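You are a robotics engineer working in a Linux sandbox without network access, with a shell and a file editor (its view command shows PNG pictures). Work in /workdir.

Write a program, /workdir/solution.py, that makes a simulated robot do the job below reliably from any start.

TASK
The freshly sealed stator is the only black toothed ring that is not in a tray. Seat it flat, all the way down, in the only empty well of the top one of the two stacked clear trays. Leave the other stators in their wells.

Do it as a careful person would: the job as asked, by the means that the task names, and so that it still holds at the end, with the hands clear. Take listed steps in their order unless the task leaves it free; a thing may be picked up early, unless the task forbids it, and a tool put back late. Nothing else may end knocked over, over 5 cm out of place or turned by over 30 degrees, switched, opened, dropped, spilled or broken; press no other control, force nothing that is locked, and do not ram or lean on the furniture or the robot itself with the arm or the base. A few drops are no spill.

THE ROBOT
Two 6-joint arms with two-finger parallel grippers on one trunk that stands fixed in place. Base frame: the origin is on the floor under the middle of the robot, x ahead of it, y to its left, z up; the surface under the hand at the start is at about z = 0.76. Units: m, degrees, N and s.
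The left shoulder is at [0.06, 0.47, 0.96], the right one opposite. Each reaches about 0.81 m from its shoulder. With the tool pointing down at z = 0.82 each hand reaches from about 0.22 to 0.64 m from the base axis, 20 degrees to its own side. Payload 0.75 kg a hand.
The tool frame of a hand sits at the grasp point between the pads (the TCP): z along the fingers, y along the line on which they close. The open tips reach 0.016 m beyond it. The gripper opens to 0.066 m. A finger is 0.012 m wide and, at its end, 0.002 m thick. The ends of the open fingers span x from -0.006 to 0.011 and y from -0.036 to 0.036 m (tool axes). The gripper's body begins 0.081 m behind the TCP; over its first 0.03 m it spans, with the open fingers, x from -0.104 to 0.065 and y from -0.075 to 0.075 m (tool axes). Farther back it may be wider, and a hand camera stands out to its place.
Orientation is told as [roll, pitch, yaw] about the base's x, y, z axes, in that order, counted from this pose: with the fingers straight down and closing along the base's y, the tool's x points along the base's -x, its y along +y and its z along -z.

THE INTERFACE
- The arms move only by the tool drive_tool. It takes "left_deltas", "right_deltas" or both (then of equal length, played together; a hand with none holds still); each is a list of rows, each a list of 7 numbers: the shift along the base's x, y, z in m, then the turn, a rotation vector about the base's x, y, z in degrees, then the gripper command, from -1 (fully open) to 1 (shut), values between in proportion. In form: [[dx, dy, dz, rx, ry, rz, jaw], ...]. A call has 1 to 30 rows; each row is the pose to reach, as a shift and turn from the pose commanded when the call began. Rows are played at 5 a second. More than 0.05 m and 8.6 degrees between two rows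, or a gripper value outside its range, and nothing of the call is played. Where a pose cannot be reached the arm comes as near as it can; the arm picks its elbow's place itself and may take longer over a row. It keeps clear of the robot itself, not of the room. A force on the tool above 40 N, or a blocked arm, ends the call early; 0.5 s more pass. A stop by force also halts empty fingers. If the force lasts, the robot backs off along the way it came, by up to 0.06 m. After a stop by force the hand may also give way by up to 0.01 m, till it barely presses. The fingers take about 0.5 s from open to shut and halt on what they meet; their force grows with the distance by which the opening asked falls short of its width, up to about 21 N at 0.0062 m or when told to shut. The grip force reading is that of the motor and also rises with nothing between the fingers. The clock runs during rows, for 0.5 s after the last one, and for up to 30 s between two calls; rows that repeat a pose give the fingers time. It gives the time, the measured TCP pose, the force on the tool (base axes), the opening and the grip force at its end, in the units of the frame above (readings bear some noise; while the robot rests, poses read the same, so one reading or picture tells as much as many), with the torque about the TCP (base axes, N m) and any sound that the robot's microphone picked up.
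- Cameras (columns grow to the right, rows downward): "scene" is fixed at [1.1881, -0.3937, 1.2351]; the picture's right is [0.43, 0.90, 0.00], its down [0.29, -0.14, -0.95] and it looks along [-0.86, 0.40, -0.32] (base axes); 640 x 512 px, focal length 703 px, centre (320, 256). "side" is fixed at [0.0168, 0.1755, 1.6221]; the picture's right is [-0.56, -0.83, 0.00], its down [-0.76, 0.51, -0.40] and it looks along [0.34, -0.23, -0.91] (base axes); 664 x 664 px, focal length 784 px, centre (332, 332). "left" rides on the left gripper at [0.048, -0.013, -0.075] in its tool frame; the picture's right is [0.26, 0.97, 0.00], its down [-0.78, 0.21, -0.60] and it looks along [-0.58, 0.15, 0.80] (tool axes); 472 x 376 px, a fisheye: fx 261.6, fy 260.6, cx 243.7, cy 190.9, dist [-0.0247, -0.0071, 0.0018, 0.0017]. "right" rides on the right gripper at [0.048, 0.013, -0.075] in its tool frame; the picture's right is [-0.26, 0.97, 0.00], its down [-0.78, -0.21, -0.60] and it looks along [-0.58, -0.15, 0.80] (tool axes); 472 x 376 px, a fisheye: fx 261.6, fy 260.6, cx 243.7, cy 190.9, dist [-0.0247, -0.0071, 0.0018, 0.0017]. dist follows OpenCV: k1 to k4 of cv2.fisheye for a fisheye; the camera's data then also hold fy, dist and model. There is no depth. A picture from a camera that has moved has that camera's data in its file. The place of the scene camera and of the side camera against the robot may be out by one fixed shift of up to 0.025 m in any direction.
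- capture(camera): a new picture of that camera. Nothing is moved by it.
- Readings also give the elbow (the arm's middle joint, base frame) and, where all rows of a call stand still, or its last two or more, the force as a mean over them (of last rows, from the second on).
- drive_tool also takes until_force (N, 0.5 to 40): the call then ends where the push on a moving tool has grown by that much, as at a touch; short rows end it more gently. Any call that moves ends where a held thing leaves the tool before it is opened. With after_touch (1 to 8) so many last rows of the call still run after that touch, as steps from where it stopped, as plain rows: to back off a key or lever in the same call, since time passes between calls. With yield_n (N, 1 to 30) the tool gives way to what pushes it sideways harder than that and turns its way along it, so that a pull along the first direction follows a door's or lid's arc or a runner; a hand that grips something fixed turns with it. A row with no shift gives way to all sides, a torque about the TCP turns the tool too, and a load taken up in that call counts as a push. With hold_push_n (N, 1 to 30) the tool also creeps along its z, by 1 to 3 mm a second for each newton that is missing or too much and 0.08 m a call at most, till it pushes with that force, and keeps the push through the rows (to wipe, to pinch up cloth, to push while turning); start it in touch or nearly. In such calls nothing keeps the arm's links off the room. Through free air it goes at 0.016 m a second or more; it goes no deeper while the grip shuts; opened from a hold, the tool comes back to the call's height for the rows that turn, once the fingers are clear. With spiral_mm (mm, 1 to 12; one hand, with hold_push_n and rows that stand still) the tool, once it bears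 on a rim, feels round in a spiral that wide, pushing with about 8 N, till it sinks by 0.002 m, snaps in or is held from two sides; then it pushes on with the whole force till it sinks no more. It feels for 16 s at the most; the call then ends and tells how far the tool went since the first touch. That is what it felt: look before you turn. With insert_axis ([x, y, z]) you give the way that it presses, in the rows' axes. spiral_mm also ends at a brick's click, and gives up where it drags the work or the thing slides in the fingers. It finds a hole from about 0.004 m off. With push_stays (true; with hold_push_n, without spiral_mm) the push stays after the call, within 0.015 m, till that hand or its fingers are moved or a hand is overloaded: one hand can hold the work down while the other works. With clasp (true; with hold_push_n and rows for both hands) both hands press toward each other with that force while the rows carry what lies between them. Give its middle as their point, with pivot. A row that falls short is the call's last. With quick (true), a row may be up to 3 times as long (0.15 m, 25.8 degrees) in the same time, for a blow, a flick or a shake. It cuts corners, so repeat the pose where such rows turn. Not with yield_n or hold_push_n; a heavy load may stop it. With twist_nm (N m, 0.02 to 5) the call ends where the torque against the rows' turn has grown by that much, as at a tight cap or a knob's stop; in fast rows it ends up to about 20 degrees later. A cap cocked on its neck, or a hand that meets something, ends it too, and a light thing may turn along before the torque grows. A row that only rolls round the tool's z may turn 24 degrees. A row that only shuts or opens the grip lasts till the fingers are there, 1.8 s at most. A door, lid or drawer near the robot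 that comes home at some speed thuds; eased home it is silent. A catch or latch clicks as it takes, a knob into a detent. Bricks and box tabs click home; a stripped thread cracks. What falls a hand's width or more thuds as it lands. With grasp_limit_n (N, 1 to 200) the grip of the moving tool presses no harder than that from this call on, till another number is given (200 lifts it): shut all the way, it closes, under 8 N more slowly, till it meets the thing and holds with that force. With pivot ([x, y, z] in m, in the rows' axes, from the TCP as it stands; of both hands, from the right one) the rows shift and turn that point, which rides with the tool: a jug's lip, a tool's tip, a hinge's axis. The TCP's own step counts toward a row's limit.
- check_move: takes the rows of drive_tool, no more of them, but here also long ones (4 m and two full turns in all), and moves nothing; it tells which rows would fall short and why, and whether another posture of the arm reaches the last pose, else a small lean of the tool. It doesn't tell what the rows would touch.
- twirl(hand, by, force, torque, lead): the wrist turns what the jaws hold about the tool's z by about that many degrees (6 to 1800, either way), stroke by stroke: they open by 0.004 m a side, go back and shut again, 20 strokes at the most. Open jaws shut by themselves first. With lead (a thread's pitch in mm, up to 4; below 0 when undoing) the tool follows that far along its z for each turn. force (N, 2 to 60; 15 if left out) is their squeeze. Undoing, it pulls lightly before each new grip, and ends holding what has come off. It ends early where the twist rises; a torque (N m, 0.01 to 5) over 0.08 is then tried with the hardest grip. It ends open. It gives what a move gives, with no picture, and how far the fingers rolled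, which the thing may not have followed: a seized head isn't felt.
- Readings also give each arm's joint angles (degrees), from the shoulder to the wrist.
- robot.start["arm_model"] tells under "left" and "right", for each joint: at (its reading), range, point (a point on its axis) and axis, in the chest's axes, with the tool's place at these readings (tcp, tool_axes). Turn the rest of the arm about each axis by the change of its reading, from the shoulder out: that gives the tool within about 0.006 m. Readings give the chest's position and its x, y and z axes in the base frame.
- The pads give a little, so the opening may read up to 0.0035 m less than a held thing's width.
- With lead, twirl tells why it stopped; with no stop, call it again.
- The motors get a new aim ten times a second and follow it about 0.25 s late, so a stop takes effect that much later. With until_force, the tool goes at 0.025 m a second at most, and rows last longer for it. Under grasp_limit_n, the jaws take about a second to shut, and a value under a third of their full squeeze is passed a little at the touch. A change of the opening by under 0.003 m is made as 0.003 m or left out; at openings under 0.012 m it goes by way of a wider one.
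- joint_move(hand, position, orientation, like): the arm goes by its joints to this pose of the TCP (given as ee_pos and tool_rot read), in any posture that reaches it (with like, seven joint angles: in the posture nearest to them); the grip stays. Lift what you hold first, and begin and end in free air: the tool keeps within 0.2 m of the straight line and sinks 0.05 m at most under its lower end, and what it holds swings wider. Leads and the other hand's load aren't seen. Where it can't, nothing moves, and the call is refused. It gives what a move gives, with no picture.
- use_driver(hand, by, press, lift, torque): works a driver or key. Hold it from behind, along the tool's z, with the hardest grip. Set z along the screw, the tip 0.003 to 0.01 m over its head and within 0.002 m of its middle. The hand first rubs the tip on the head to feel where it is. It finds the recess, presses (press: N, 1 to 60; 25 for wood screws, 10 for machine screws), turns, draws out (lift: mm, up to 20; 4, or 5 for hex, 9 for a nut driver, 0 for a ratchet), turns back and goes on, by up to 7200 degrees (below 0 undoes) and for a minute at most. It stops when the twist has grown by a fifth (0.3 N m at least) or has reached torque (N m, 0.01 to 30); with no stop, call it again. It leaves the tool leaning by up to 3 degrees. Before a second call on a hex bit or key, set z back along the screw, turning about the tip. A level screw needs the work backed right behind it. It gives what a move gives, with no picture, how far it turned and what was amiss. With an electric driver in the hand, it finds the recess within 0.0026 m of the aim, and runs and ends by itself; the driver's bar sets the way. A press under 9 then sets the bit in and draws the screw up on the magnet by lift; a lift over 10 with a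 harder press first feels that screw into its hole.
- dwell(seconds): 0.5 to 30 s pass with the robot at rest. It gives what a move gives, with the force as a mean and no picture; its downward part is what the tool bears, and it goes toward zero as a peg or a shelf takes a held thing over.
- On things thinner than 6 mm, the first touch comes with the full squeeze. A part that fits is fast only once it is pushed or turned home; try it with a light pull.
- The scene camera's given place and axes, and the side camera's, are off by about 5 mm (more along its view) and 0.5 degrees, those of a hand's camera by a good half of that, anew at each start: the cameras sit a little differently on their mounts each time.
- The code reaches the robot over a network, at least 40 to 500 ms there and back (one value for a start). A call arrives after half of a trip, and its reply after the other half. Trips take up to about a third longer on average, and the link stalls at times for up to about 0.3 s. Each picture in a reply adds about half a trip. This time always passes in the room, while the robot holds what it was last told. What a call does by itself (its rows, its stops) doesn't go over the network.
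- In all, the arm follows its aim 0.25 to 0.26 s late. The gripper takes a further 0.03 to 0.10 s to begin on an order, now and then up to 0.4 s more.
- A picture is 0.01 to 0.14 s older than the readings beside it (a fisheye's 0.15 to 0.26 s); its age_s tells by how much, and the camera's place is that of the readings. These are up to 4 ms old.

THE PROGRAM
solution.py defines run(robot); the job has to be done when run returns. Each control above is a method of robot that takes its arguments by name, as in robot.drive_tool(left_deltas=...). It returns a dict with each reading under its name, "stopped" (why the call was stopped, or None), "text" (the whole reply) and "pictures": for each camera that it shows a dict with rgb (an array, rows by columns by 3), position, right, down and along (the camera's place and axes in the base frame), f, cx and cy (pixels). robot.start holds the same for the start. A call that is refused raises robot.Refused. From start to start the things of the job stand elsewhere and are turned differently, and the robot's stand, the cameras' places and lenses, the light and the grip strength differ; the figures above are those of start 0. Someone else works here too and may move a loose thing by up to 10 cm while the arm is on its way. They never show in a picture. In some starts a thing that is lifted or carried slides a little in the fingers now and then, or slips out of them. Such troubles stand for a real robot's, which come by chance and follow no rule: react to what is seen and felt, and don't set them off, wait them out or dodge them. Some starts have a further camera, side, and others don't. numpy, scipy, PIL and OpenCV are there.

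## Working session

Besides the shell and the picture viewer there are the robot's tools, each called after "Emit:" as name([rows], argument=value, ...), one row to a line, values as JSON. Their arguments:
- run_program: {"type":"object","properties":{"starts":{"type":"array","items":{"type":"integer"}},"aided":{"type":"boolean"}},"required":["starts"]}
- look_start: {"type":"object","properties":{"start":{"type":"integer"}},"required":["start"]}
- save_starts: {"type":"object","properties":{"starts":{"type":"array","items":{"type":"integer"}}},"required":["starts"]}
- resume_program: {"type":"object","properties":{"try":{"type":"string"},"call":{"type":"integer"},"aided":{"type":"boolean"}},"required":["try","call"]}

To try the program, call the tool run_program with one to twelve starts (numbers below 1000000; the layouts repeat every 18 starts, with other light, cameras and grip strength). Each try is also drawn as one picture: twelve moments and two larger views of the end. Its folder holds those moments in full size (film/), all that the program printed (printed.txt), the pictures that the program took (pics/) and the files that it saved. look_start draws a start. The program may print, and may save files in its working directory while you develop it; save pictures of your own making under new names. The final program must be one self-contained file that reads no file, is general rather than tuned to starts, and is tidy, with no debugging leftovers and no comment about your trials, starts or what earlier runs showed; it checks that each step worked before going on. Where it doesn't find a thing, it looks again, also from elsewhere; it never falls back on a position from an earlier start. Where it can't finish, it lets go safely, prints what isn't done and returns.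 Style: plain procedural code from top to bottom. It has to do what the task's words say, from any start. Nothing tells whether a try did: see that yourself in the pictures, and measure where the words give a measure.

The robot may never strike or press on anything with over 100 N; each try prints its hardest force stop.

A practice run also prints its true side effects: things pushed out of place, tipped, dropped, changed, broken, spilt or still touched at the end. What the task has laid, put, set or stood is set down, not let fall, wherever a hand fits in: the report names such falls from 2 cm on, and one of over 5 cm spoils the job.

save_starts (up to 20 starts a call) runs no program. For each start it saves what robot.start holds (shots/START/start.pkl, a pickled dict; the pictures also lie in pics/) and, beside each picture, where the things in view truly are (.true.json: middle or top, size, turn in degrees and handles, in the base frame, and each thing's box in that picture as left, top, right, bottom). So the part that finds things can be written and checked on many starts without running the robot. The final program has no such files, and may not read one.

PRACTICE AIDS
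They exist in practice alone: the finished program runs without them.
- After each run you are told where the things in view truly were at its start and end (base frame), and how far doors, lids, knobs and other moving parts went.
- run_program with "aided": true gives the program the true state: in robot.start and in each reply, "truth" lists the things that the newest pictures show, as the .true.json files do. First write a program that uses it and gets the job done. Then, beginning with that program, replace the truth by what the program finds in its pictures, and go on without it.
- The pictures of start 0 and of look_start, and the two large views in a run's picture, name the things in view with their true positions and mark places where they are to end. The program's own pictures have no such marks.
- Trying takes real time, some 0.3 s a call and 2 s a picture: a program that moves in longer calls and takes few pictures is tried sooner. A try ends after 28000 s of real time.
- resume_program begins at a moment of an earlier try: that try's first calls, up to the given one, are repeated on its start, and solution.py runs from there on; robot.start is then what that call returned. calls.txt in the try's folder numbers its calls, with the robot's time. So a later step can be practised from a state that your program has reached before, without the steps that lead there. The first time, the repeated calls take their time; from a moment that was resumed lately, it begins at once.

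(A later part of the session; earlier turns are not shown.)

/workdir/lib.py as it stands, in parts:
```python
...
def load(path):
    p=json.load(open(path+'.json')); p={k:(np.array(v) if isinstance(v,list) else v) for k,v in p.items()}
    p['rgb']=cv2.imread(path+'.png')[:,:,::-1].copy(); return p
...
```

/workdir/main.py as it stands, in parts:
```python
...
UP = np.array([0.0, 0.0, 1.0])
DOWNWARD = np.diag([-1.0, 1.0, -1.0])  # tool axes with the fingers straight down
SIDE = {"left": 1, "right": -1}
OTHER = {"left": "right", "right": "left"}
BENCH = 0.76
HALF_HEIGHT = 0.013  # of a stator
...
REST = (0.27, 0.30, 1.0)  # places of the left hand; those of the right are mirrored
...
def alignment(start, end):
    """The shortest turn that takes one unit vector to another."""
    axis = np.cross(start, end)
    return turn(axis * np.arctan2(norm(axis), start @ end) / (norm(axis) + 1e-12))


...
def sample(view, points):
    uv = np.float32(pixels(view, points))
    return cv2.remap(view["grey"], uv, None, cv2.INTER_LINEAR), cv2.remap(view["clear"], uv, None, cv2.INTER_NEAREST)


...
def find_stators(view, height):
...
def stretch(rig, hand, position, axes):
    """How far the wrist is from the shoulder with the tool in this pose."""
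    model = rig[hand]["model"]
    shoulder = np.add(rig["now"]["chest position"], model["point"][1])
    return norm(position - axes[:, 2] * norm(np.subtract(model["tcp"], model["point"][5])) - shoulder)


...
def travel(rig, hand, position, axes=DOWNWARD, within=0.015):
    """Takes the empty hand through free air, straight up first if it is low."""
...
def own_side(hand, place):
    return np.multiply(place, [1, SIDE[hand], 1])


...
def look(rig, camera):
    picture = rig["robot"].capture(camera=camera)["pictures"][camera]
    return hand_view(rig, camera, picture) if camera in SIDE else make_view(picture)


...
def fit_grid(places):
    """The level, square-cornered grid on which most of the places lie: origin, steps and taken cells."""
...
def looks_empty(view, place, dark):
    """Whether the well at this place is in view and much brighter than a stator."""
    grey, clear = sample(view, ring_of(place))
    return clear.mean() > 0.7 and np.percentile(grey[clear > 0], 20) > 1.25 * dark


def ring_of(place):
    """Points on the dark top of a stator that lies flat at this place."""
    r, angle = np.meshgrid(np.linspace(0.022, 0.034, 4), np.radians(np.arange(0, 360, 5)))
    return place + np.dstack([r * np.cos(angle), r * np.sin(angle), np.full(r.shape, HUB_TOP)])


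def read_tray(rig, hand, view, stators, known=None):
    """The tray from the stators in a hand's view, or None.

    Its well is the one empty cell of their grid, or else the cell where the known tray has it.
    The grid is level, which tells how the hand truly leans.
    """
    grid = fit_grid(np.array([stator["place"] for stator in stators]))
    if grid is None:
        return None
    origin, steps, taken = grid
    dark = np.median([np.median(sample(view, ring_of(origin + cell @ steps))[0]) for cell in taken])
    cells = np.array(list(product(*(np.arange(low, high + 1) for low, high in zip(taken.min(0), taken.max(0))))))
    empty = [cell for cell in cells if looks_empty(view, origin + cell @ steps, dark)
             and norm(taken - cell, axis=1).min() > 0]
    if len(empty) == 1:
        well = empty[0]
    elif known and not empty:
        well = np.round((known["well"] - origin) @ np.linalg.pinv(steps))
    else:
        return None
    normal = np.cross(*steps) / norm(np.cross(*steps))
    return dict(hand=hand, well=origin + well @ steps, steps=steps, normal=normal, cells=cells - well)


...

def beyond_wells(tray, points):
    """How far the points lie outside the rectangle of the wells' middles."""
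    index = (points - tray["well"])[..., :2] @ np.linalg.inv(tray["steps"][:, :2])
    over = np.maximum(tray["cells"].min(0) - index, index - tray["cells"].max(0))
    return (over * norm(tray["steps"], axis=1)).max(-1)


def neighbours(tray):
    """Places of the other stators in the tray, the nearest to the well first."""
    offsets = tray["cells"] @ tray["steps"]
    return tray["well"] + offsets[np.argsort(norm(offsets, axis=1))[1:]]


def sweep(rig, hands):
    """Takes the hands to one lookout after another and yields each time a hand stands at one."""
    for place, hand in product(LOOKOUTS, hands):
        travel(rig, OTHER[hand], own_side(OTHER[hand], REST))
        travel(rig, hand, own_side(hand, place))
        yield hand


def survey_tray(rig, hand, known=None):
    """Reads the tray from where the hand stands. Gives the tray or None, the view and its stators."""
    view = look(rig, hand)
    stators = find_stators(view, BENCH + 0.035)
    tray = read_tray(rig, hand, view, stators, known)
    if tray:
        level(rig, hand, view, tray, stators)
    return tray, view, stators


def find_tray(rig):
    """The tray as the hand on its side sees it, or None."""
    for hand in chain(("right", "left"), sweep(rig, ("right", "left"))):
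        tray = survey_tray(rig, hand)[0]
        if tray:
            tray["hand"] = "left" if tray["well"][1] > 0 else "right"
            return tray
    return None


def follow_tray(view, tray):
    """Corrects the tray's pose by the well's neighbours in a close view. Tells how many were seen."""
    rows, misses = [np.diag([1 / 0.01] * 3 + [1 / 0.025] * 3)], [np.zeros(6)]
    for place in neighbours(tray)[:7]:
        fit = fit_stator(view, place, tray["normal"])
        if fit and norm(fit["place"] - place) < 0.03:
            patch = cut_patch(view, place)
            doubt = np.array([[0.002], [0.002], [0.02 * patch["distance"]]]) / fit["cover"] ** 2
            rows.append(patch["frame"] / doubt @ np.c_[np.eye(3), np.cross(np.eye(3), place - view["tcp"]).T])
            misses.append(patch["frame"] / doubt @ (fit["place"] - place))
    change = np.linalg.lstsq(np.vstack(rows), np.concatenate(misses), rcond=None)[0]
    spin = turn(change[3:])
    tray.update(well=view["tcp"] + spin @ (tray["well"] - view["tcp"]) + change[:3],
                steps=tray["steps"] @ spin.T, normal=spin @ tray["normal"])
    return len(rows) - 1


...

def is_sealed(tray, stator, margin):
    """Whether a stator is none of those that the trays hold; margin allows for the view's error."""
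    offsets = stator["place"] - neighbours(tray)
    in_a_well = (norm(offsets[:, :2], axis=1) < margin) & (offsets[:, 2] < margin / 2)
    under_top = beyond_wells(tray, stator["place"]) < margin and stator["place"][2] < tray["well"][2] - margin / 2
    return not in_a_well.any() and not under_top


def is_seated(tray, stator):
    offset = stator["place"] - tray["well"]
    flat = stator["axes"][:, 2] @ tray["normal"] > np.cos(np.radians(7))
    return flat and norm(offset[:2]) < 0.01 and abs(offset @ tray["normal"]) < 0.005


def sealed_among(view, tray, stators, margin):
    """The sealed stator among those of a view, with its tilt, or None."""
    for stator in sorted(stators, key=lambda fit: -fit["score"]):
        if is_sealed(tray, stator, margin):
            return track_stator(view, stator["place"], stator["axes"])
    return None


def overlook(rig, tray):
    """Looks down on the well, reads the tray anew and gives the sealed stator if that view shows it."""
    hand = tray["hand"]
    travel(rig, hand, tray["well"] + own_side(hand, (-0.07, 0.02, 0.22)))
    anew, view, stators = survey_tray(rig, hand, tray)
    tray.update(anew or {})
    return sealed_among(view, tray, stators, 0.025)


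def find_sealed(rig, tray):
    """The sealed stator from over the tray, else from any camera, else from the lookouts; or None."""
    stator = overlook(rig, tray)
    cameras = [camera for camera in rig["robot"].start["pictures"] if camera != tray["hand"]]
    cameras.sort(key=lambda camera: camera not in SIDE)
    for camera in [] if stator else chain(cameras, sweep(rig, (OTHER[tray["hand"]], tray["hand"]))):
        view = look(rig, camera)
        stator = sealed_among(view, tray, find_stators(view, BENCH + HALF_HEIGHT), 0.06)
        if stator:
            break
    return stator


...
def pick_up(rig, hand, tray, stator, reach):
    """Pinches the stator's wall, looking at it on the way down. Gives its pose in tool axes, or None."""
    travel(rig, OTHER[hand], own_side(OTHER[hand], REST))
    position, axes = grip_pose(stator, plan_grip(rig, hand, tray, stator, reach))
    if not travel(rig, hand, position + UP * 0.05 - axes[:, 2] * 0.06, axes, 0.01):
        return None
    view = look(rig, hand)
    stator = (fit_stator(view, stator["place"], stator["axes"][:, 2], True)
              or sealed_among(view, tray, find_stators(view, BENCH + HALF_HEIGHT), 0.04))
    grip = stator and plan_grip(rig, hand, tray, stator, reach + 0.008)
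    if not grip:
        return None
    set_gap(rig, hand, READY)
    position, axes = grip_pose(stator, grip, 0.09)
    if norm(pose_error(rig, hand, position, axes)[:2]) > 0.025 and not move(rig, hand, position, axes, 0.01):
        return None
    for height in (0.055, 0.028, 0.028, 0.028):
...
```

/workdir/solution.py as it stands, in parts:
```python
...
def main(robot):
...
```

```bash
    return min(spots, key=lambda spot: max(stretch(rig, hand, spot, DOWNWARD) for hand in SIDE))


def put_on_bench(rig, hand, tray, held, spot):
    """Sets the held stator down at a spot on the bench."""
    on_tray = beyond_wells(tray, held_place(rig, hand, held)) < TRAY_RIM + 0.05
    height = tray["well"][2] + 0.06 if on_tray else spot[2] + 0.04
    axes = best_heading(rig, hand, held, spot, tray["well"])
    if lift(rig, hand, held, height) and carry(rig, hand, held, np.r_[spot[:2], height], axes, 0.006):
        lower(rig, hand, held, spot, axes)


def put_in_well(rig, hand, tray, held):
    """Lowers the held stator to the floor of the well. Tells whether the hand may open now."""
    axes = best_heading(rig, hand, held, tray["well"], neighbours(tray).mean(0))
    for _ in range(3):
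        if not lift(rig, hand, held, tray["well"][2] + 0.06):
            return True
        for height, within in ((0.06, 0.008), (0.045, 0.003)):
            view = carry(rig, hand, held, tray["well"] + UP * height, axes, within, tray["normal"])
            if view is None:
                return True
            seen = follow_tray(view, tray)
        if not seen:
            return False
        rest = lower(rig, hand, held, tray["well"], axes, tray["normal"])
        if held_stator(rig, hand, held) is None or held_place(rig, hand, held)[2] < tray["well"][2] + 0.007:
            return True
    return False


def run(robot):
    rig = make_rig(robot)
    tray = find_tray(rig)
    if tray is None:
        print("Not done: found no tray of stators with one empty well.")
        return
    for tries_left in range(10, -1, -1):
        stator = find_sealed(rig, tray)
        if stator is None:
            print("Not done: the sealed stator is nowhere to be seen.")
            return
        if is_seated(tray, stator):
            print("Done: the sealed stator lies flat in the well, level with its neighbours.")
            return
        hand, reach = choose_hand(rig, tray, stator)
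        if hand is None or not tries_left:
            print("Not done: the sealed stator is not seated", "and is out of reach." if hand is None else "yet.")
            return
        held = pick_up(rig, hand, tray, stator, reach)
        if held:
            if hand != tray["hand"] or not put_in_well(rig, hand, tray, held):
                put_on_bench(rig, hand, tray, held, spot_beside(rig, tray, own_side(OTHER[tray["hand"]], REST)))
            let_go(rig, hand)
        travel(rig, hand, own_side(hand, LOOKOUTS[0]))
        set_gap(rig, hand, OPEN)
EOF
sed -i 's/from itertools import permutations, product/from itertools import chain, permutations, product/' main.py
python3 - <<'EOF'
s=open('/workdir/main.py').read()
s=s.replace('''    hand = tray["hand"]
    set_gap(rig, hand, OPEN)
    travel(rig, hand, tray["well"]''','''    hand = tray["hand"]
    travel(rig, hand, tray["well"]''')
open('/workdir/main.py','w').write(s)
EOF
cat > trace.py <<'EOF'


# ======== development trace ========
import pickle as _pk, time as _time, traceback as _tb
np.set_printoptions(linewidth=200, suppress=True, precision=4)
_LOG = []
_G = {}
def _f(x):
    if isinstance(x, dict) and 'score' in x:
        a = x['axes']; return 'fit(%s n%s yaw %.0f s%.2f c%.2f)' % (np.round(x['place'], 4), np.round(np.degrees(np.arcsin(a[:2, 2])), 1), np.degrees(np.arctan2(a[1, 0], a[0, 0])), x['score'], x['cover'])
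    if isinstance(x, dict) and 'well' in x: return 'tray(%s steps %s cells %d n%s)' % (x['well'], np.round(x['steps'][:, :2], 4).tolist(), len(x['cells']), np.round(np.degrees(x['normal'][:2]), 1))
    if isinstance(x, dict) and 'grey' in x: return 'view'
    if isinstance(x, dict) and 'place' in x: return 'held(%s n%s)' % (np.round(x['place'] * 1000, 1), np.round(np.degrees(np.arcsin(x['axes'][:2, 2])), 1))
    if isinstance(x, dict) and 'position' in x: return 'grip(%s lean %.0f)' % (np.round(x['position'] * 1000, 1), np.degrees(np.arccos(-x['axes'][2, 2])))
    if isinstance(x, (tuple, list)): return '[%s]' % ', '.join(_f(y) for y in x) if len(x) < 4 else '%d items' % len(x)
    return str(x)
def _wrap(name, extra=None):
    fn = globals()[name]
    def w(*a, **k):
        r = fn(*a, **k); print('  %s -> %s %s' % (name, _f(r), extra(*a) if extra else '')); return r
    globals()[name] = w
for _n in ('find_tray', 'find_sealed', 'overlook', 'choose_hand', 'pick_up', 'put_in_well', 'lower', 'spot_beside', 'plan_grip', 'survey_tray'): _wrap(_n)
_wrap('follow_tray', lambda v, t: _f(t))
_wrap('held_stator', lambda r, h, held: _f(held) + ' at %s gap %s' % (held_place(r, h, held), finger_gap(r, h)))
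_wrap('is_seated', lambda t, s: 'off %s' % np.round((s['place'] - t['well']) * 1000, 1))
_track = track_stator
def track_stator(view, place, axes, tilt=True):
    r = _track(view, place, axes, tilt)
    if tilt and _LOG: _LOG[-1]['fits'].append(r); print('     track', _f(r))
    return r
_drive = drive
def drive(rig, hand, position, axes, *a, **k):
    r = _drive(rig, hand, position, axes, *a, **k); S = rig['now']; e = pose_error(rig, hand, position, axes)
    print('      t%.0f %s to %s rot %s err %s %s F %s reach %.3f %s' % (S['time'], hand, position, S[hand + '_tool_rot'], np.round(e[:3] * 1000, 1), np.round(np.degrees(e[3:]), 1), S[hand + '_force'], stretch(rig, hand, position, axes), 'STOP ' + S['stopped'] if S['stopped'] else ''))
    return r
def look(rig, camera):
    reply = rig['robot'].capture(camera=camera); picture = reply['pictures'][camera]
    view = hand_view(rig, camera, picture) if camera in SIDE else make_view(picture)
    import sys
    tag = sys._getframe(1).f_code.co_name
    _LOG.append(dict(tag=tag, cam=camera, pic=picture, truth=reply.get('truth'), fits=[], arm={k: v for k, v in rig.get(camera, {}).items() if k != 'model'},
                     S={k: v for k, v in rig['now'].items() if k not in ('truth', 'arm_model', 'pictures')}))
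    t = [t for t in reply.get('truth') or [] if 'sealed' in t['name']]
    print('    #%d look %s %s %s' % (len(_LOG) - 1, camera, tag, 'TRUTH %s yaw %s tilt %s' % (t[0]['centre'], t[0]['yaw'], t[0]['tilt']) if t else ''))
    return view
_run = run
def run(robot):
    import io, contextlib
    _LOG.clear(); buf = io.StringIO(); t0 = _time.process_time()
    try:
        with contextlib.redirect_stdout(buf): _run(robot)
    except Exception:
        buf.write(_tb.format_exc()); raise
    finally:
        _pk.dump(_LOG, open('log.pkl', 'wb')); open('trace.txt', 'w').write(buf.getvalue())
        for line in buf.getvalue().splitlines():
            if not line.startswith(' ') or 'STOP' in line or any(k in line for k in ('choose_hand', 'pick_up ->', 'is_seated -> True', 'lower ->')): print(line[-170:])
        print('cpu %.0f s' % (_time.process_time() - t0))
EOF
cat > dev.py <<'EOF'
import pickle, time
exec(open('/workdir/main.py').read())
from montage import montage
import lib
np.set_printoptions(linewidth=200, suppress=True, precision=4)
def thing(T, n): return [t for t in T if n in t['name']][0]
def logview(e):
    h=e['cam']; rig=dict(now=e['S']); rig[h]=dict(e['arm']); rig[h].setdefault('mount_seen',1)
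    return rig,(hand_view(rig,h,e['pic']) if h in('left','right') else make_view(e['pic']))
def loadlog(n): return pickle.load(open(f'/workdir/runs/{n}/log.pkl','rb'))
def overlay(v,fs,g=0.7):
    im=np.ascontiguousarray(lib.gam(v['rgb'][:,:,::-1],g)); a=np.linspace(0,6.283,40)
    for f in fs:
        if not f: continue
        for r,z in ((0.0385,0.013),(0.0135,0.0085)):
            P=f['place']+np.c_[r*np.cos(a),r*np.sin(a),0*a+z]@f['axes'].T
            cv2.polylines(im,[np.int32(pixels(v,P)*16)],True,(0,255,0),1,cv2.LINE_AA,4)
        u=pixels(v,f['place']+f['axes']@[0.033,0,0.013]); cv2.circle(im,tuple(u.astype(int).clip(-999,999)),2,(0,0,255),-1)
        u=pixels(v,f['place']); cv2.putText(im,'%d/%d'%(f.get('score',0)*100,f['place'][2]*1000),tuple((u+[-25,5]).astype(int).clip(-999,999)),0,0.4,(0,255,255))
    return im
class Fake:
    def __init__(s,i): s.start=pickle.load(open(f'/workdir/shots/{i}/start.pkl','rb'))
    def capture(s,camera): return s.start
EOF
cat > t14.py <<'EOF'
from dev import *
import json,glob,sys
ims=[]
for i in range(18):
    rig=make_rig(Fake(i)); t0=time.time()
    W=None
    for f in glob.glob(f'/workdir/shots/{i}/pics/*.true.json'):
        T=json.load(open(f)); T=T if isinstance(T,list) else T.get('things',T)
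        for t in T:
            if 'empty well' in t['name']: W=np.array(t['top'])+[0,0,0.013]
            if 'sealed' in t['name']: St=np.array(t['centre'])
    tray,v,st=survey_tray(rig,'right')
    ims.append(overlay(v,st))
    if not tray: print(i,'NO TRAY',len(st)); continue
    out=[]
    for c in rig['robot'].start['pictures']:
        w=look(rig,c); fs=find_stators(w,BENCH+HALF_HEIGHT) if c!='right' else st
        s=[f for f in fs if is_sealed(tray,f,0.025 if c=='right' else 0.06)]
        out.append((c,len(fs),[(np.round((f['place']-St)*1000).tolist(),round(float(f['score']),2)) for f in s]))
    print(i,len(st),len(tray['cells']),np.round((tray['well']-W)*1000,1),norm(tray['steps'],axis=1),Rotation.from_matrix(rig['right']['lean']).as_rotvec(degrees=True).round(1),'%.1fs'%(time.time()-t0),out,flush=True)
cv2.imwrite('tmp/m.png',montage(ims,5,0.8))
EOF
python3 t14.py
```

```text
0 11 12 [ 0.2  4.5 -3.7] [0.1103 0.1191] [-0.9  0.3  0. ] 22.3s [('scene', 6, [([-13.0, 2.0, -28.0], 0.6)]), ('right', 11, [([6.0, 8.0, 0.0], 0.91)]), ('left', 1, [([4.0, -18.0, 2.0], 0.86)]), ('side', 9, [([-15.0, -6.0, -8.0], 0.83)])]
1 9 12 [-0.3  1.1  1.2] [0.1078 0.1181] [1.9 1.8 0. ] 17.7s [('scene', 10, [([10.0, -6.0, -6.0], 0.66)]), ('right', 9, [([1.0, -2.0, -4.0], 0.82), ([49.0, -380.0, 46.0], 0.65)]), ('left', 4, [([12.0, 12.0, -13.0], 0.76)]), ('side', 7, [([11.0, -8.0, -10.0], 0.77)])]
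2 12 12 [-4.1  2.1 -1.8] [0.1186 0.1084] [0.2 1.  0. ] 15.3s [('scene', 4, [([3.0, -14.0, -11.0], 0.74)]), ('right', 12, [([-6.0, 2.0, 0.0], 0.89), ([116.0, -401.0, 43.0], 0.64)]), ('left', 5, [([-2.0, 15.0, -6.0], 0.9)]), ('side', 3, [([-7.0, -12.0, -12.0], 0.78)])]
3 9 12 [-3.2  4.4 -0.2] [0.117  0.1092] [0.8 2.6 0. ] 15.2s [('scene', 3, [([-12.0, -8.0, -2.0], 0.68)]), ('right', 9, [([8.0, 13.0, 4.0], 0.85)]), ('left', 4, [([-4.0, 4.0, -7.0], 0.82)]), ('side', 5, [([-1.0, -6.0, -16.0], 0.77)])]
4 10 12 [-2.3  7.3 -3.3] [0.1087 0.1182] [1.2 2.4 0. ] 13.8s [('scene', 4, [([7.0, -6.0, -20.0], 0.67)]), ('right', 10, [([357.0, -456.0, 38.0], 0.67)]), ('left', 3, [([1.0, 8.0, -8.0], 0.77)]), ('side', 6, [([11.0, -8.0, -8.0], 0.78)])]
5 9 12 [ 3.8 -4.4 -0.8] [0.1097 0.1163] [ 2.9 -2.2  0. ] 17.5s [('scene', 5, [([-10.0, 4.0, -9.0], 0.57)]), ('right', 9, []), ('left', 4, [([20.0, 29.0, -21.0], 0.58)]), ('side', 8, [([-13.0, 9.0, -8.0], 0.72)])]
6 11 12 [ 0.3 -5.5  1. ] [0.1191 0.1101] [-2.1 -2.8  0. ] 16.8s [('scene', 7, [([-9.0, 6.0, -17.0], 0.64)]), ('right', 11, [([201.0, -416.0, 46.0], 0.6), ([7.0, -2.0, 7.0], 0.85)]), ('left', 2, [([7.0, 4.0, -4.0], 0.88)]), ('side', 4, [])]
7 NO TRAY 11
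8 NO TRAY 12
9 10 12 [ 9.1 -2.4 -0.7] [0.1094 0.1177] [ 4.7 -0.2  0. ] 19.9s [('scene', 11, [([0.0, -5.0, -9.0], 0.65)]), ('right', 10, [([11.0, 2.0, -1.0], 0.89)]), ('left', 0, []), ('side', 6, [([13.0, -12.0, -13.0], 0.79)])]
10 12 12 [-10.4  10.1  -2.8] [0.119  0.1088] [-0.   2.2  0. ] 19.3s [('scene', 2, [([-6.0, 16.0, -13.0], 0.72)]), ('right', 12, [([-24.0, 8.0, -3.0], 0.9)]), ('left', 5, [([0.0, 25.0, -9.0], 0.88)]), ('side', 5, [([-9.0, 10.0, -5.0], 0.83)])]
11 11 12 [ 3.1 -3.3 -0.9] [0.1192 0.1105] [-0.3 -3.7  0. ] 17.4s [('scene', 5, [([-12.0, -6.0, -4.0], 0.65)]), ('right', 11, [([8.0, 2.0, -4.0], 0.87)]), ('left', 3, [([9.0, -4.0, -8.0], 0.86)]), ('side', 4, [([-17.0, -4.0, -9.0], 0.85)])]
12 10 12 [ 1.9  4.  -1.5] [0.109  0.1163] [4.5 1.  0. ] 16.3s [('scene', 2, [([-8.0, -9.0, -7.0], 0.58)]), ('right', 10, [([-3.0, 3.0, 2.0], 0.86)]), ('left', 1, [([-13.0, -5.0, -2.0], 0.83)]), ('side', 8, [([338.0, -484.0, 58.0], 0.52), ([-6.0, -2.0, -9.0], 0.62)])]
13 12 12 [-4.   5.  -3.1] [0.1192 0.1091] [-0.7  0.5  0. ] 14.5s [('scene', 1, []), ('right', 12, [([222.0, -372.0, 51.0], 0.6), ([-6.0, 3.0, -2.0], 0.86)]), ('left', 4, [([5.0, 3.0, -14.0], 0.81)]), ('side', 5, [([-13.0, -0.0, -7.0], 0.83)])]
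14 9 12 [-8.8 13.  -0.9] [0.1082 0.1173] [0.1 0.5 0. ] 16.5s [('scene', 2, [([16.0, 3.0, -17.0], 0.6)]), ('right', 9, []), ('left', 6, [([1.0, 16.0, -3.0], 0.87), ([597.0, 455.0, -41.0], 0.5)]), ('side', 9, [([16.0, 1.0, -14.0], 0.69)])]
15 12 12 [-3.6  1.7 -0.9] [0.1186 0.1093] [-1.2 -2.6  0. ] 16.4s [('scene', 4, [([-10.0, -1.0, -16.0], 0.65)]), ('right', 12, [([-4.0, 1.0, 7.0], 0.82)]), ('left', 1, []), ('side', 8, [([-6.0, -6.0, -17.0], 0.74)])]
16 NO TRAY 7
17 11 12 [-5.8 12.3 -2.1] [0.117  0.1079] [0.6 2.5 0. ] 15.6s [('scene', 2, [([5.0, -11.0, -5.0], 0.63)]), ('right', 11, [([-13.0, 5.0, 7.0], 0.85)]), ('left', 1, []), ('side', 7, [([-9.0, -11.0, -3.0], 0.82)])]
```

View /workdir/tmp/m.png

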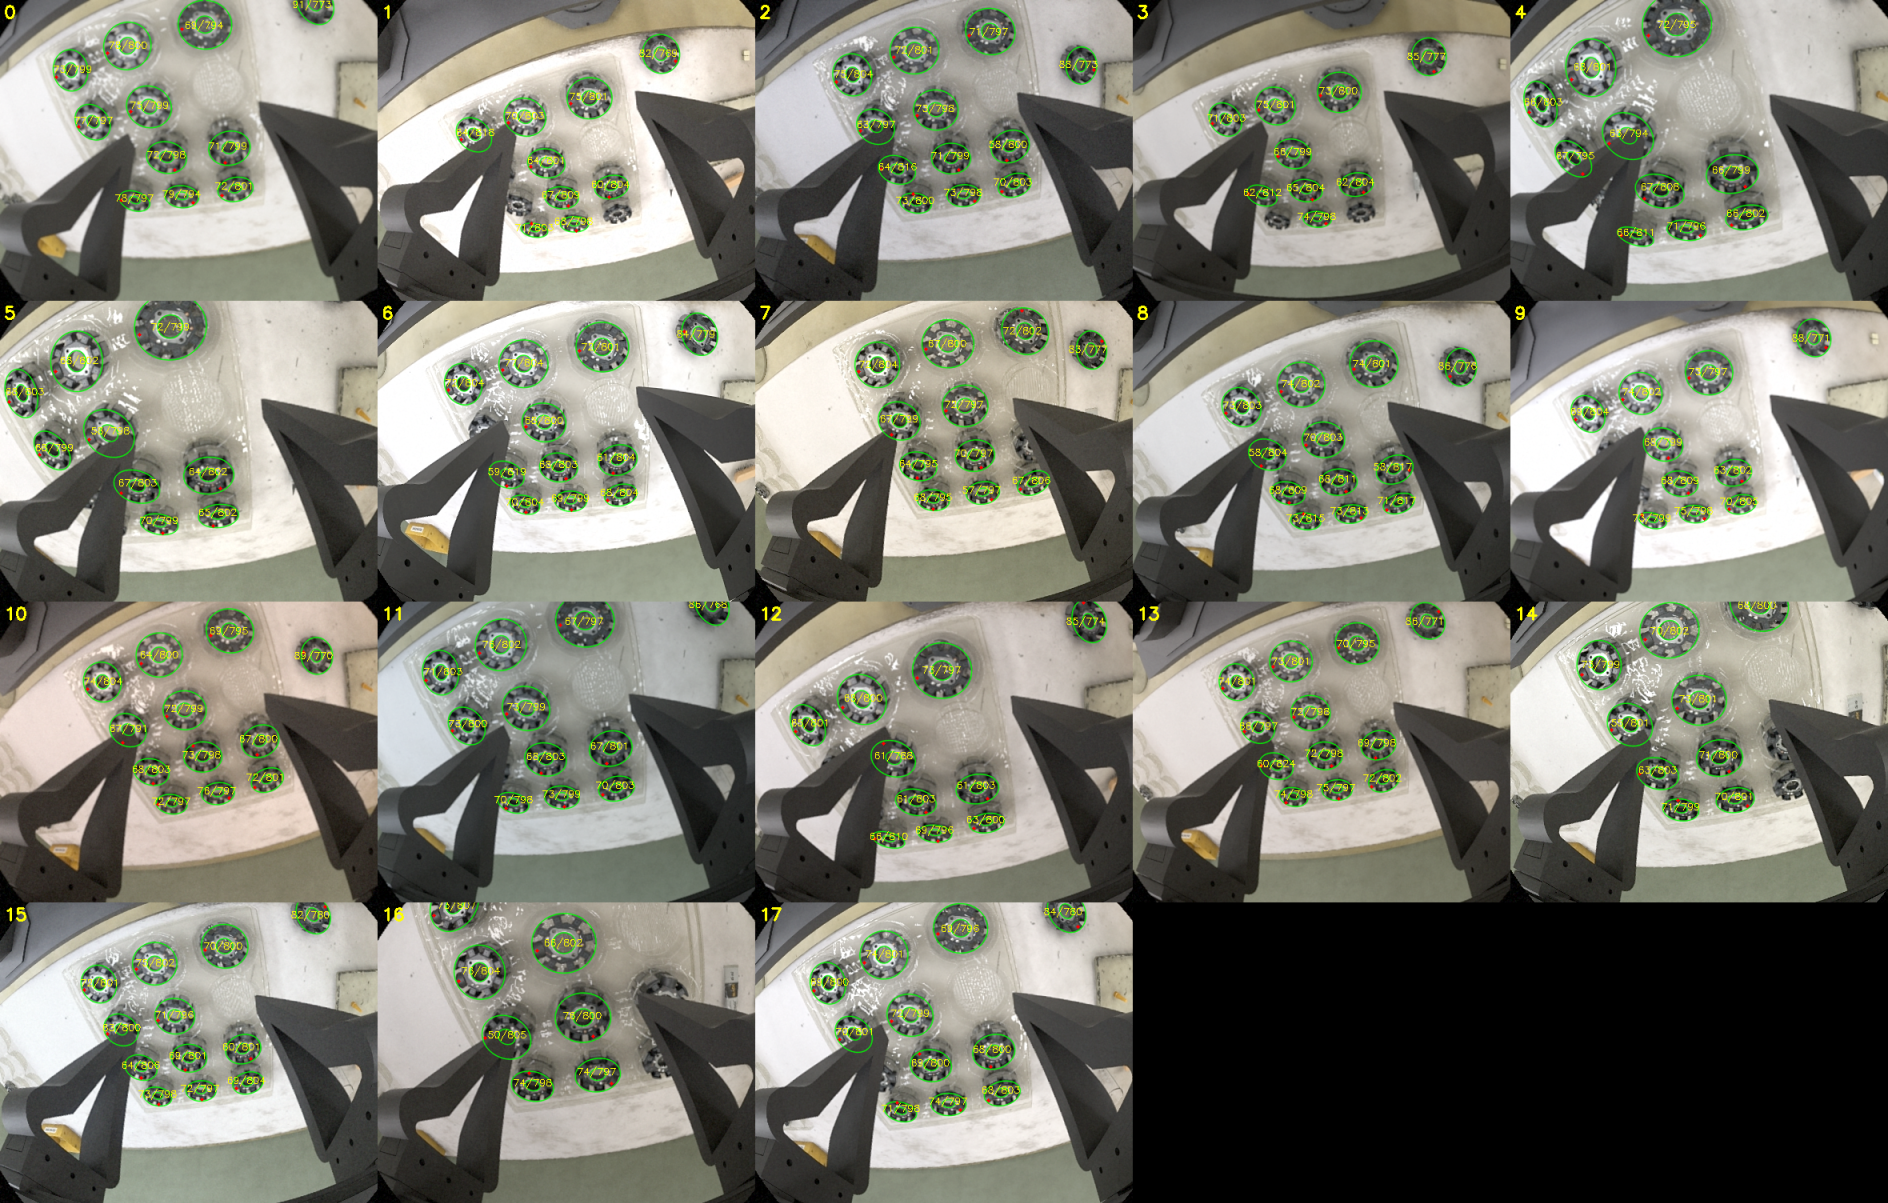

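```bash
cd /workdir; python3 - <<'EOF'
import pickle,glob,json
names={}
for i in range(18):
    s=pickle.load(open(f'shots/{i}/start.pkl','rb'))
    print(i,s['left_ee_pos'],s['left_tool_rot'],s['right_ee_pos'],s['right_tool_rot'],list(s['pictures']))
    for f in glob.glob(f'shots/{i}/pics/*.true.json'):
        T=json.load(open(f)); T=T if isinstance(T,list) else T.get('things',T)
        for t in T:
            if i in (0,2,5,9,10,11,17): names.setdefault(t['name'],set()).add(tuple(round(x,2) for x in (t.get('centre') or t.get('top'))))
for n,v in names.items(): print(n,sorted(v)[:30])
EOF
```

```text
0 [0.3181, 0.1555, 1.0439] [0.4, 0.5, -0.1] [0.3354, -0.1144, 1.0514] [-0.6, 0.5, 0.1] ['scene', 'right', 'left', 'side']
1 [0.3409, 0.0966, 1.0175] [0.7, 0.5, -0.1] [0.2652, -0.1172, 1.072] [-0.6, 0.3, 0.1] ['scene', 'right', 'left', 'side']
2 [0.2789, 0.081, 1.0569] [0.7, 0.3, 0.0] [0.3125, -0.1668, 1.0647] [-0.4, 0.4, 0.1] ['scene', 'right', 'left', 'side']
3 [0.3225, 0.1463, 1.0456] [0.5, 0.4, -0.1] [0.2733, -0.096, 1.0834] [-0.5, 0.3, 0.0] ['scene', 'right', 'left', 'side']
4 [0.3585, 0.2162, 1.0251] [0.4, 0.4, -0.1] [0.3518, -0.0378, 0.972] [-0.7, 0.5, 0.1] ['scene', 'right', 'left', 'side']
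5 [0.3125, 0.1672, 1.0885] [0.5, 0.4, -0.1] [0.3401, -0.0963, 0.973] [-0.6, 0.4, 0.2] ['scene', 'right', 'left', 'side']
6 [0.3387, 0.104, 0.9734] [0.7, 0.3, -0.1] [0.3262, -0.1374, 1.0503] [-0.5, 0.5, 0.0] ['scene', 'right', 'left', 'side']
7 [0.3947, 0.1362, 0.9734] [0.4, 0.6, -0.1] [0.3559, -0.2199, 1.0537] [-0.4, 0.5, 0.0] ['scene', 'right', 'left', 'side']
8 [0.2646, 0.1202, 1.0724] [0.6, 0.3, -0.1] [0.316, -0.1598, 1.0587] [-0.5, 0.3, 0.0] ['scene', 'right', 'left', 'side']
9 [0.3744, 0.1854, 1.0095] [0.4, 0.6, -0.1] [0.2643, -0.1201, 1.0708] [-0.6, 0.3, 0.0] ['scene', 'right', 'left', 'side']
10 [0.2698, 0.1077, 1.0679] [0.7, 0.3, -0.1] [0.3154, -0.1614, 1.0827] [-0.4, 0.4, 0.1] ['scene', 'right', 'left', 'side']
11 [0.328, 0.1343, 1.017] [0.7, 0.4, -0.1] [0.328, -0.1336, 1.0252] [-0.6, 0.5, 0.0] ['scene', 'right', 'left', 'side']
12 [0.3179, 0.1569, 1.0466] [0.6, 0.5, -0.1] [0.3386, -0.1024, 1.0019] [-0.6, 0.4, 0.1] ['scene', 'right', 'left', 'side']
13 [0.3458, 0.0787, 1.0427] [0.6, 0.4, 0.0] [0.2953, -0.196, 1.1043] [-0.4, 0.2, 0.1] ['scene', 'right', 'left', 'side']
14 [0.2859, 0.049, 1.0503] [0.8, 0.4, -0.1] [0.3485, -0.2315, 1.0118] [-0.3, 0.4, 0.0] ['scene', 'right', 'left', 'side']
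15 [0.3538, 0.2244, 1.042] [0.4, 0.3, 0.0] [0.2745, -0.0927, 1.0846] [-0.5, 0.4, 0.0] ['scene', 'right', 'left', 'side']
16 [0.2813, 0.0722, 1.059] [0.6, 0.3, -0.1] [0.4231, -0.2661, 0.9962] [-0.2, 0.4, 0.2] ['scene', 'right', 'left', 'side']
17 [0.3956, 0.1342, 0.9721] [0.6, 0.6, -0.1] [0.3329, -0.1208, 1.0447] [-0.6, 0.4, 0.1] ['scene', 'right', 'left', 'side']
sealed stator [(0.23, 0.13, 0.77), (0.26, 0.11, 0.77), (0.27, 0.09, 0.77), (0.27, 0.12, 0.77), (0.29, 0.08, 0.77), (0.37, 0.06, 0.77), (0.38, 0.07, 0.77)]
upper tray empty well [(0.4, -0.1, 0.79)]
bare stator [(0.29, -0.35, 0.77), (0.29, -0.34, 0.8), (0.29, -0.23, 0.8), (0.29, -0.11, 0.77), (0.29, -0.1, 0.8), (0.4, -0.35, 0.77), (0.4, -0.34, 0.8), (0.4, -0.22, 0.8), (0.51, -0.23, 0.77), (0.51, -0.23, 0.8), (0.51, -0.1, 0.77), (0.51, -0.1, 0.8)]
upper stator tray [(0.45, -0.23, 0.81), (0.46, -0.22, 0.81)]
nozzle cap [(0.47, 0.2, 0.78)]
grooved block [(0.27, 0.3, 0.77)]
lower stator tray [(0.45, -0.23, 0.78)]
drip pan [(0.48, 0.26, 0.77)]
sealant tube [(0.56, 0.06, 0.77)]
```

```bash
cd /workdir; python3 - <<'EOF'
s=open('/workdir/main.py').read()
def rep(a,b):
    global s
    assert s.count(a)==1,(s.count(a),a)
    s=s.replace(a,b)
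a=s.index('def read_tray'); b=s.index('def beyond_wells')
s=s[:a]+'''def read_tray(view, stators):
    """The tray from the stators in a view, if their grid has just one empty cell; else None."""
    grid = fit_grid(np.array([stator["place"] for stator in stators]))
    if grid is None:
        return None
    origin, steps, taken = grid
    dark = np.median([np.median(sample(view, ring_of(origin + cell @ steps))[0]) for cell in taken])
    cells = np.array(list(product(*(np.arange(low, high + 1) for low, high in zip(taken.min(0), taken.max(0))))))
    empty = [cell for cell in cells
             if norm(taken - cell, axis=1).min() > 0 and looks_empty(view, origin + cell @ steps, dark)]
    if len(empty) != 1:
        return None
    normal = np.cross(*steps) / norm(np.cross(*steps))
    return dict(well=origin + empty[0] @ steps, steps=steps, normal=normal, cells=cells - empty[0])


def level(rig, hand, view, tray, stators):
    """Turns the hand's frame about its TCP so that the tray is level, and all that was seen with it."""
    fix = alignment(tray["normal"], UP)
    rig[hand]["lean"] = fix @ rig[hand]["lean"]
    tray.update(well=view["tcp"] + fix @ (tray["well"] - view["tcp"]), steps=tray["steps"] @ fix.T, normal=UP)
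    for thing, key in [(view, "position")] + [(stator, "place") for stator in stators]:
        thing.update({key: view["tcp"] + fix @ (thing[key] - view["tcp"]), "axes": fix @ thing["axes"]})


'''+s[b:]
a=s.index('def survey_tray'); b=s.index('def follow_tray')
s=s[:a]+'''def find_tray(rig):
    """The tray and the hand that is to serve it, or None."""
    for hand in chain(["right"], sweep(rig, ("right", "left"))):
        view = look(rig, hand)
        tray = read_tray(view, find_stators(view, BENCH + 0.035))
        if tray:
            level(rig, hand, view, tray, [])
            return dict(tray, hand="left" if tray["well"][1] > 0 else "right")
    return None


'''+s[b:]
a=s.index('def is_sealed'); b=s.index('def is_seated')
s=s[:a]+'''def is_sealed(rig, view, tray, stator, margin):
    """Whether a stator is none of those that the trays hold; margin allows for the view's error."""
    place = stator["place"]
    if beyond_wells(tray, place) > margin + 0.02:
        return min(stretch(rig, hand, place, DOWNWARD) for hand in SIDE) < 0.75
    sight = (place - view["position"]) / norm(place - view["position"])
    in_line = norm(np.cross(neighbours(tray) - place, sight), axis=1).min() < margin
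    height = place[2] - tray["well"][2]
    return stator["cover"] > 0.8 and height > (margin if in_line else -0.015)


'''+s[b:]
rep('def sealed_among(view, tray, stators, margin):','def sealed_among(rig, view, tray, stators, margin):')
rep('if is_sealed(tray, stator, margin):','if is_sealed(rig, view, tray, stator, margin):')
a=s.index('def overlook'); b=s.index('def find_sealed')
s=s[:a]+'''def overlook(rig, tray):
    """Looks down on the well, reads the tray anew and gives the sealed stator if that view shows it."""
    hand = tray["hand"]
    travel(rig, OTHER[hand], own_side(OTHER[hand], REST))
    travel(rig, hand, tray["well"] + own_side(hand, (-0.07, 0.02, 0.22)))
    view = look(rig, hand)
    stators = find_stators(view, BENCH + 0.035)
    anew = read_tray(view, stators)
    if anew and len(anew["cells"]) >= len(tray["cells"]):
        tray.update(anew)
    else:
        follow_tray(view, tray)
    level(rig, hand, view, tray, stators)
    return sealed_among(rig, view, tray, stators, 0.02)


'''+s[b:]
rep('sealed_among(view, tray, find_stators(view, BENCH + HALF_HEIGHT), 0.06)','sealed_among(rig, view, tray, find_stators(view, BENCH + HALF_HEIGHT), 0.05)')
rep('sealed_among(view, tray, find_stators(view, BENCH + HALF_HEIGHT), 0.04)','sealed_among(rig, view, tray, find_stators(view, BENCH + HALF_HEIGHT), 0.04)')
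open('/workdir/main.py','w').write(s)
EOF
sed -i "s/, 'survey_tray')/, 'read_tray')/" trace.py; cat main.py trace.py > solution.py; python3 -c "import solution"
```

```text
(no output)
```

Emit:
run_program(starts=[0,4,7], aided=true)

```text
start 0: the program ran to its end; ended at 59 s after 34 calls; force stops 0; side effects: none; picture: runs/008_start0/film.png
truly, at the start (base frame, m): sealed stator middle [0.267, 0.091, 0.773], turned -167.0 degrees; upper tray empty well top [0.4, -0.104, 0.789], turned -90.0 degrees; bare stator middle [0.29, -0.104, 0.802], turned -90.0 degrees; bare stator middle [0.29, -0.225, 0.802], turned -90.0 degrees; bare stator middle [0.4, -0.223, 0.802], turned -90.0 degrees; bare stator middle [0.288, -0.106, 0.774], turned -109.0 degrees; upper stator tray middle [0.454, -0.225, 0.805], turned -90.0 degrees; bare stator middle [0.51, -0.105, 0.802], turned 160.0 degrees; nozzle cap middle [0.47, 0.2, 0.784], turned -90.0 degrees; grooved block middle [0.27, 0.3, 0.765], turned -90.0 degrees; lower stator tray middle [0.453, -0.226, 0.778], turned -90.0 degrees; bare stator middle [0.508, -0.226, 0.802], turned -165.0 degrees; bare stator middle [0.508, -0.105, 0.774], turned -7.0 degrees; drip pan middle [0.478, 0.26, 0.768], turned -89.0 degrees; bare stator middle [0.29, -0.343, 0.802], turned -90.0 degrees; bare stator middle [0.509, -0.225, 0.774], turned 130.0 degrees
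truly, at the end (base frame, m): sealed stator middle [0.403, -0.104, 0.802], turned 90.0 degrees; upper tray empty well top [0.399, -0.105, 0.789], turned -90.0 degrees; bare stator middle [0.29, -0.104, 0.802], turned -90.0 degrees; bare stator middle [0.29, -0.225, 0.802], turned -90.0 degrees; grooved block middle [0.27, 0.3, 0.765], turned -90.0 degrees; bare stator middle [0.4, -0.223, 0.802], turned -90.0 degrees; bare stator middle [0.288, -0.106, 0.774], turned -109.0 degrees; upper stator tray middle [0.454, -0.225, 0.805], turned -90.0 degrees; bare stator middle [0.51, -0.105, 0.802], turned 160.0 degrees; lower stator tray middle [0.453, -0.226, 0.778], turned -90.0 degrees; bare stator middle [0.508, -0.226, 0.802], turned -165.0 degrees; bare stator middle [0.508, -0.105, 0.774], turned -7.0 degrees; rag middle [0.311, 0.499, 0.769], its own corners [[0.231, 0.51, 0.761], [0.24, 0.42, 0.767], [0.399, 0.51, 0.766], [0.377, 0.562, 0.76]], 59% lying open; bare stator middle [0.29, -0.343, 0.802], turned -90.0 degrees; bare stator middle [0.4, -0.343, 0.802], turned -90.0 degrees; bare stator middle [0.509, -0.225, 0.774], turned 130.0 degrees
truly, parts that move: test button slides from 0 (shut) to 4 (open) mm: -0 at the start, -0 to -0 on the way, -0 at the end
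  choose_hand -> [right, 0.548] 
  pick_up -> held([ 5.  24.6 11.9] n[-19.   -0.5]) 
  lower -> 0.002327362752661104 
  is_seated -> True off [ 6.6  0.7 -2.6]
Done: the sealed stator lies flat in the well, level with its neighbours.
cpu 22 s

start 4: the program ran to its end; ended at 203 s after 127 calls; force stops 0; side effects: none; picture: runs/008_start4/film.png
truly, at the start (base frame, m): sealed stator middle [0.258, 0.2, 0.773], turned -42.0 degrees; upper tray empty well top [0.4, -0.054, 0.789], turned -90.0 degrees; bare stator middle [0.29, -0.054, 0.802], turned -90.0 degrees; bare stator middle [0.288, -0.056, 0.774], turned -109.0 degrees; bare stator middle [0.4, -0.173, 0.802], turned -90.0 degrees; bare stator middle [0.29, -0.175, 0.802], turned -90.0 degrees; bare stator middle [0.51, -0.055, 0.802], turned 160.0 degrees; upper stator tray middle [0.454, -0.175, 0.805], turned -90.0 degrees; bare stator middle [0.508, -0.055, 0.774], turned -7.0 degrees; lower stator tray middle [0.453, -0.176, 0.778], turned -90.0 degrees; bare stator middle [0.508, -0.176, 0.802], turned -165.0 degrees; nozzle cap middle [0.47, 0.25, 0.784], turned -90.0 degrees; bare stator middle [0.509, -0.175, 0.774], turned 130.0 degrees; drip pan middle [0.478, 0.31, 0.768], turned -89.0 degrees; grooved block middle [0.27, 0.35, 0.765], turned -90.0 degrees; bare stator middle [0.4, -0.293, 0.802], turned -90.0 degrees
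truly, at the end (base frame, m): sealed stator middle [0.406, -0.055, 0.802], turned 154.0 degrees; upper tray empty well top [0.402, -0.052, 0.789], turned -91.0 degrees; bare stator middle [0.292, -0.051, 0.802], turned -91.0 degrees; bare stator middle [0.29, -0.172, 0.802], turned -91.0 degrees; bare stator middle [0.4, -0.171, 0.802], turned -91.0 degrees; bare stator middle [0.289, -0.054, 0.774], turned -109.0 degrees; grooved block middle [0.27, 0.35, 0.765], turned -90.0 degrees; upper stator tray middle [0.455, -0.173, 0.805], turned -91.0 degrees; bare stator middle [0.512, -0.054, 0.802], turned 159.0 degrees; lower stator tray middle [0.453, -0.175, 0.778], turned -90.0 degrees; bare stator middle [0.509, -0.174, 0.802], turned -166.0 degrees; bare stator middle [0.508, -0.055, 0.774], turned -7.0 degrees; nozzle cap middle [0.47, 0.25, 0.784], turned -90.0 degrees; bare stator middle [0.289, -0.29, 0.802], turned -91.0 degrees; bare stator middle [0.509, -0.175, 0.774], turned 130.0 degrees; bare stator middle [0.399, -0.291, 0.802], turned -91.0 degrees
  choose_hand -> [left, 0.548] 
  pick_up -> held([  3.2 -25.6   9.3] n[-1.2 -0.7]) 
  lower -> -0.0018361554946251203 
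  choose_hand -> [right, 0.548] 
  pick_up -> None 
  choose_hand -> [right, 0.548] 
  pick_up -> held([  5.5 -23.7   9.3] n[-19.9  -0.2]) 
2 -0.1 17.4] [-0.2  0.1  0.4] F [0.1, -0.8, -0.5] reach 0.553 STOP stopped in row 6 (right hand): the held thing left the tool; the commanded pose is now the measured one
  choose_hand -> [left, 0.548] 
  pick_up -> held([  2.4 -26.2  11.4] n[0.6 0. ]) 
  lower -> -0.002880345791387285 
  choose_hand -> [right, 0.548] 
  pick_up -> held([  5.3 -24.   10.9] n[-14.8  -0.3]) 
  lower -> 0.003167828482826711 
  is_seated -> True off [ 7.  -1.5 -3.8]
Done: the sealed stator lies flat in the well, level with its neighbours.
cpu 45 s

start 7: the program ran to its end; ended at 84 s after 50 calls; force stops 0; side effects: none; picture: runs/008_start7/film.png
truly, at the start (base frame, m): sealed stator middle [0.385, 0.041, 0.773], turned 125.0 degrees; upper tray empty well top [0.45, -0.104, 0.789], turned -90.0 degrees; nozzle cap middle [0.52, 0.2, 0.784], turned -90.0 degrees; bare stator middle [0.34, -0.225, 0.802], turned -90.0 degrees; bare stator middle [0.45, -0.223, 0.802], turned -90.0 degrees; grooved block middle [0.32, 0.3, 0.765], turned -90.0 degrees; drip pan middle [0.528, 0.26, 0.768], turned -89.0 degrees; bare stator middle [0.34, -0.104, 0.802], turned -90.0 degrees; bare stator middle [0.34, -0.343, 0.802], turned -90.0 degrees; upper stator tray middle [0.504, -0.225, 0.805], turned -90.0 degrees; bare stator middle [0.45, -0.343, 0.802], turned -90.0 degrees; bare stator middle [0.338, -0.106, 0.774], turned -109.0 degrees; sealant tube middle [0.612, 0.06, 0.77], turned 0.0 degrees; bare stator middle [0.339, -0.346, 0.774], turned 165.0 degrees; lower stator tray middle [0.503, -0.226, 0.778], turned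 -90.0 degrees; bare stator middle [0.449, -0.346, 0.774], turned -144.0 degrees
truly, at the end (base frame, m): sealed stator middle [0.449, -0.105, 0.802], turned 36.0 degrees; upper tray empty well top [0.45, -0.104, 0.789], turned -90.0 degrees; bare stator middle [0.34, -0.103, 0.802], turned -90.0 degrees; bare stator middle [0.34, -0.224, 0.802], turned -90.0 degrees; bare stator middle [0.45, -0.223, 0.802], turned -90.0 degrees; bare stator middle [0.338, -0.106, 0.774], turned -109.0 degrees; grooved block middle [0.32, 0.3, 0.765], turned -90.0 degrees; upper stator tray middle [0.504, -0.224, 0.805], turned -90.0 degrees; bare stator middle [0.56, -0.105, 0.802], turned 160.0 degrees; lower stator tray middle [0.503, -0.226, 0.778], turned -90.0 degrees; bare stator middle [0.558, -0.225, 0.802], turned -165.0 degrees; bare stator middle [0.558, -0.105, 0.774], turned -7.0 degrees; bare stator middle [0.34, -0.342, 0.802], turned -90.0 degrees; bare stator middle [0.45, -0.343, 0.802], turned -90.0 degrees; bare stator middle [0.559, -0.225, 0.774], turned 130.0 degrees; rag middle [0.361, 0.499, 0.769], its own corners [[0.281, 0.51, 0.761], [0.29, 0.42, 0.767], [0.449, 0.51, 0.766], [0.427, 0.562, 0.76]], 59% lying open
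  choose_hand -> [right, 0.548] 
  pick_up -> None 
  choose_hand -> [right, 0.585] 
  pick_up -> held([  6.5 -24.5   9.3] n[-19.3   0. ]) 
  lower -> 0.0029004918130873846 
  is_seated -> True off [ 1.   0.2 -1.6]
Done: the sealed stator lies flat in the well, level with its neighbours.
cpu 31 s
```

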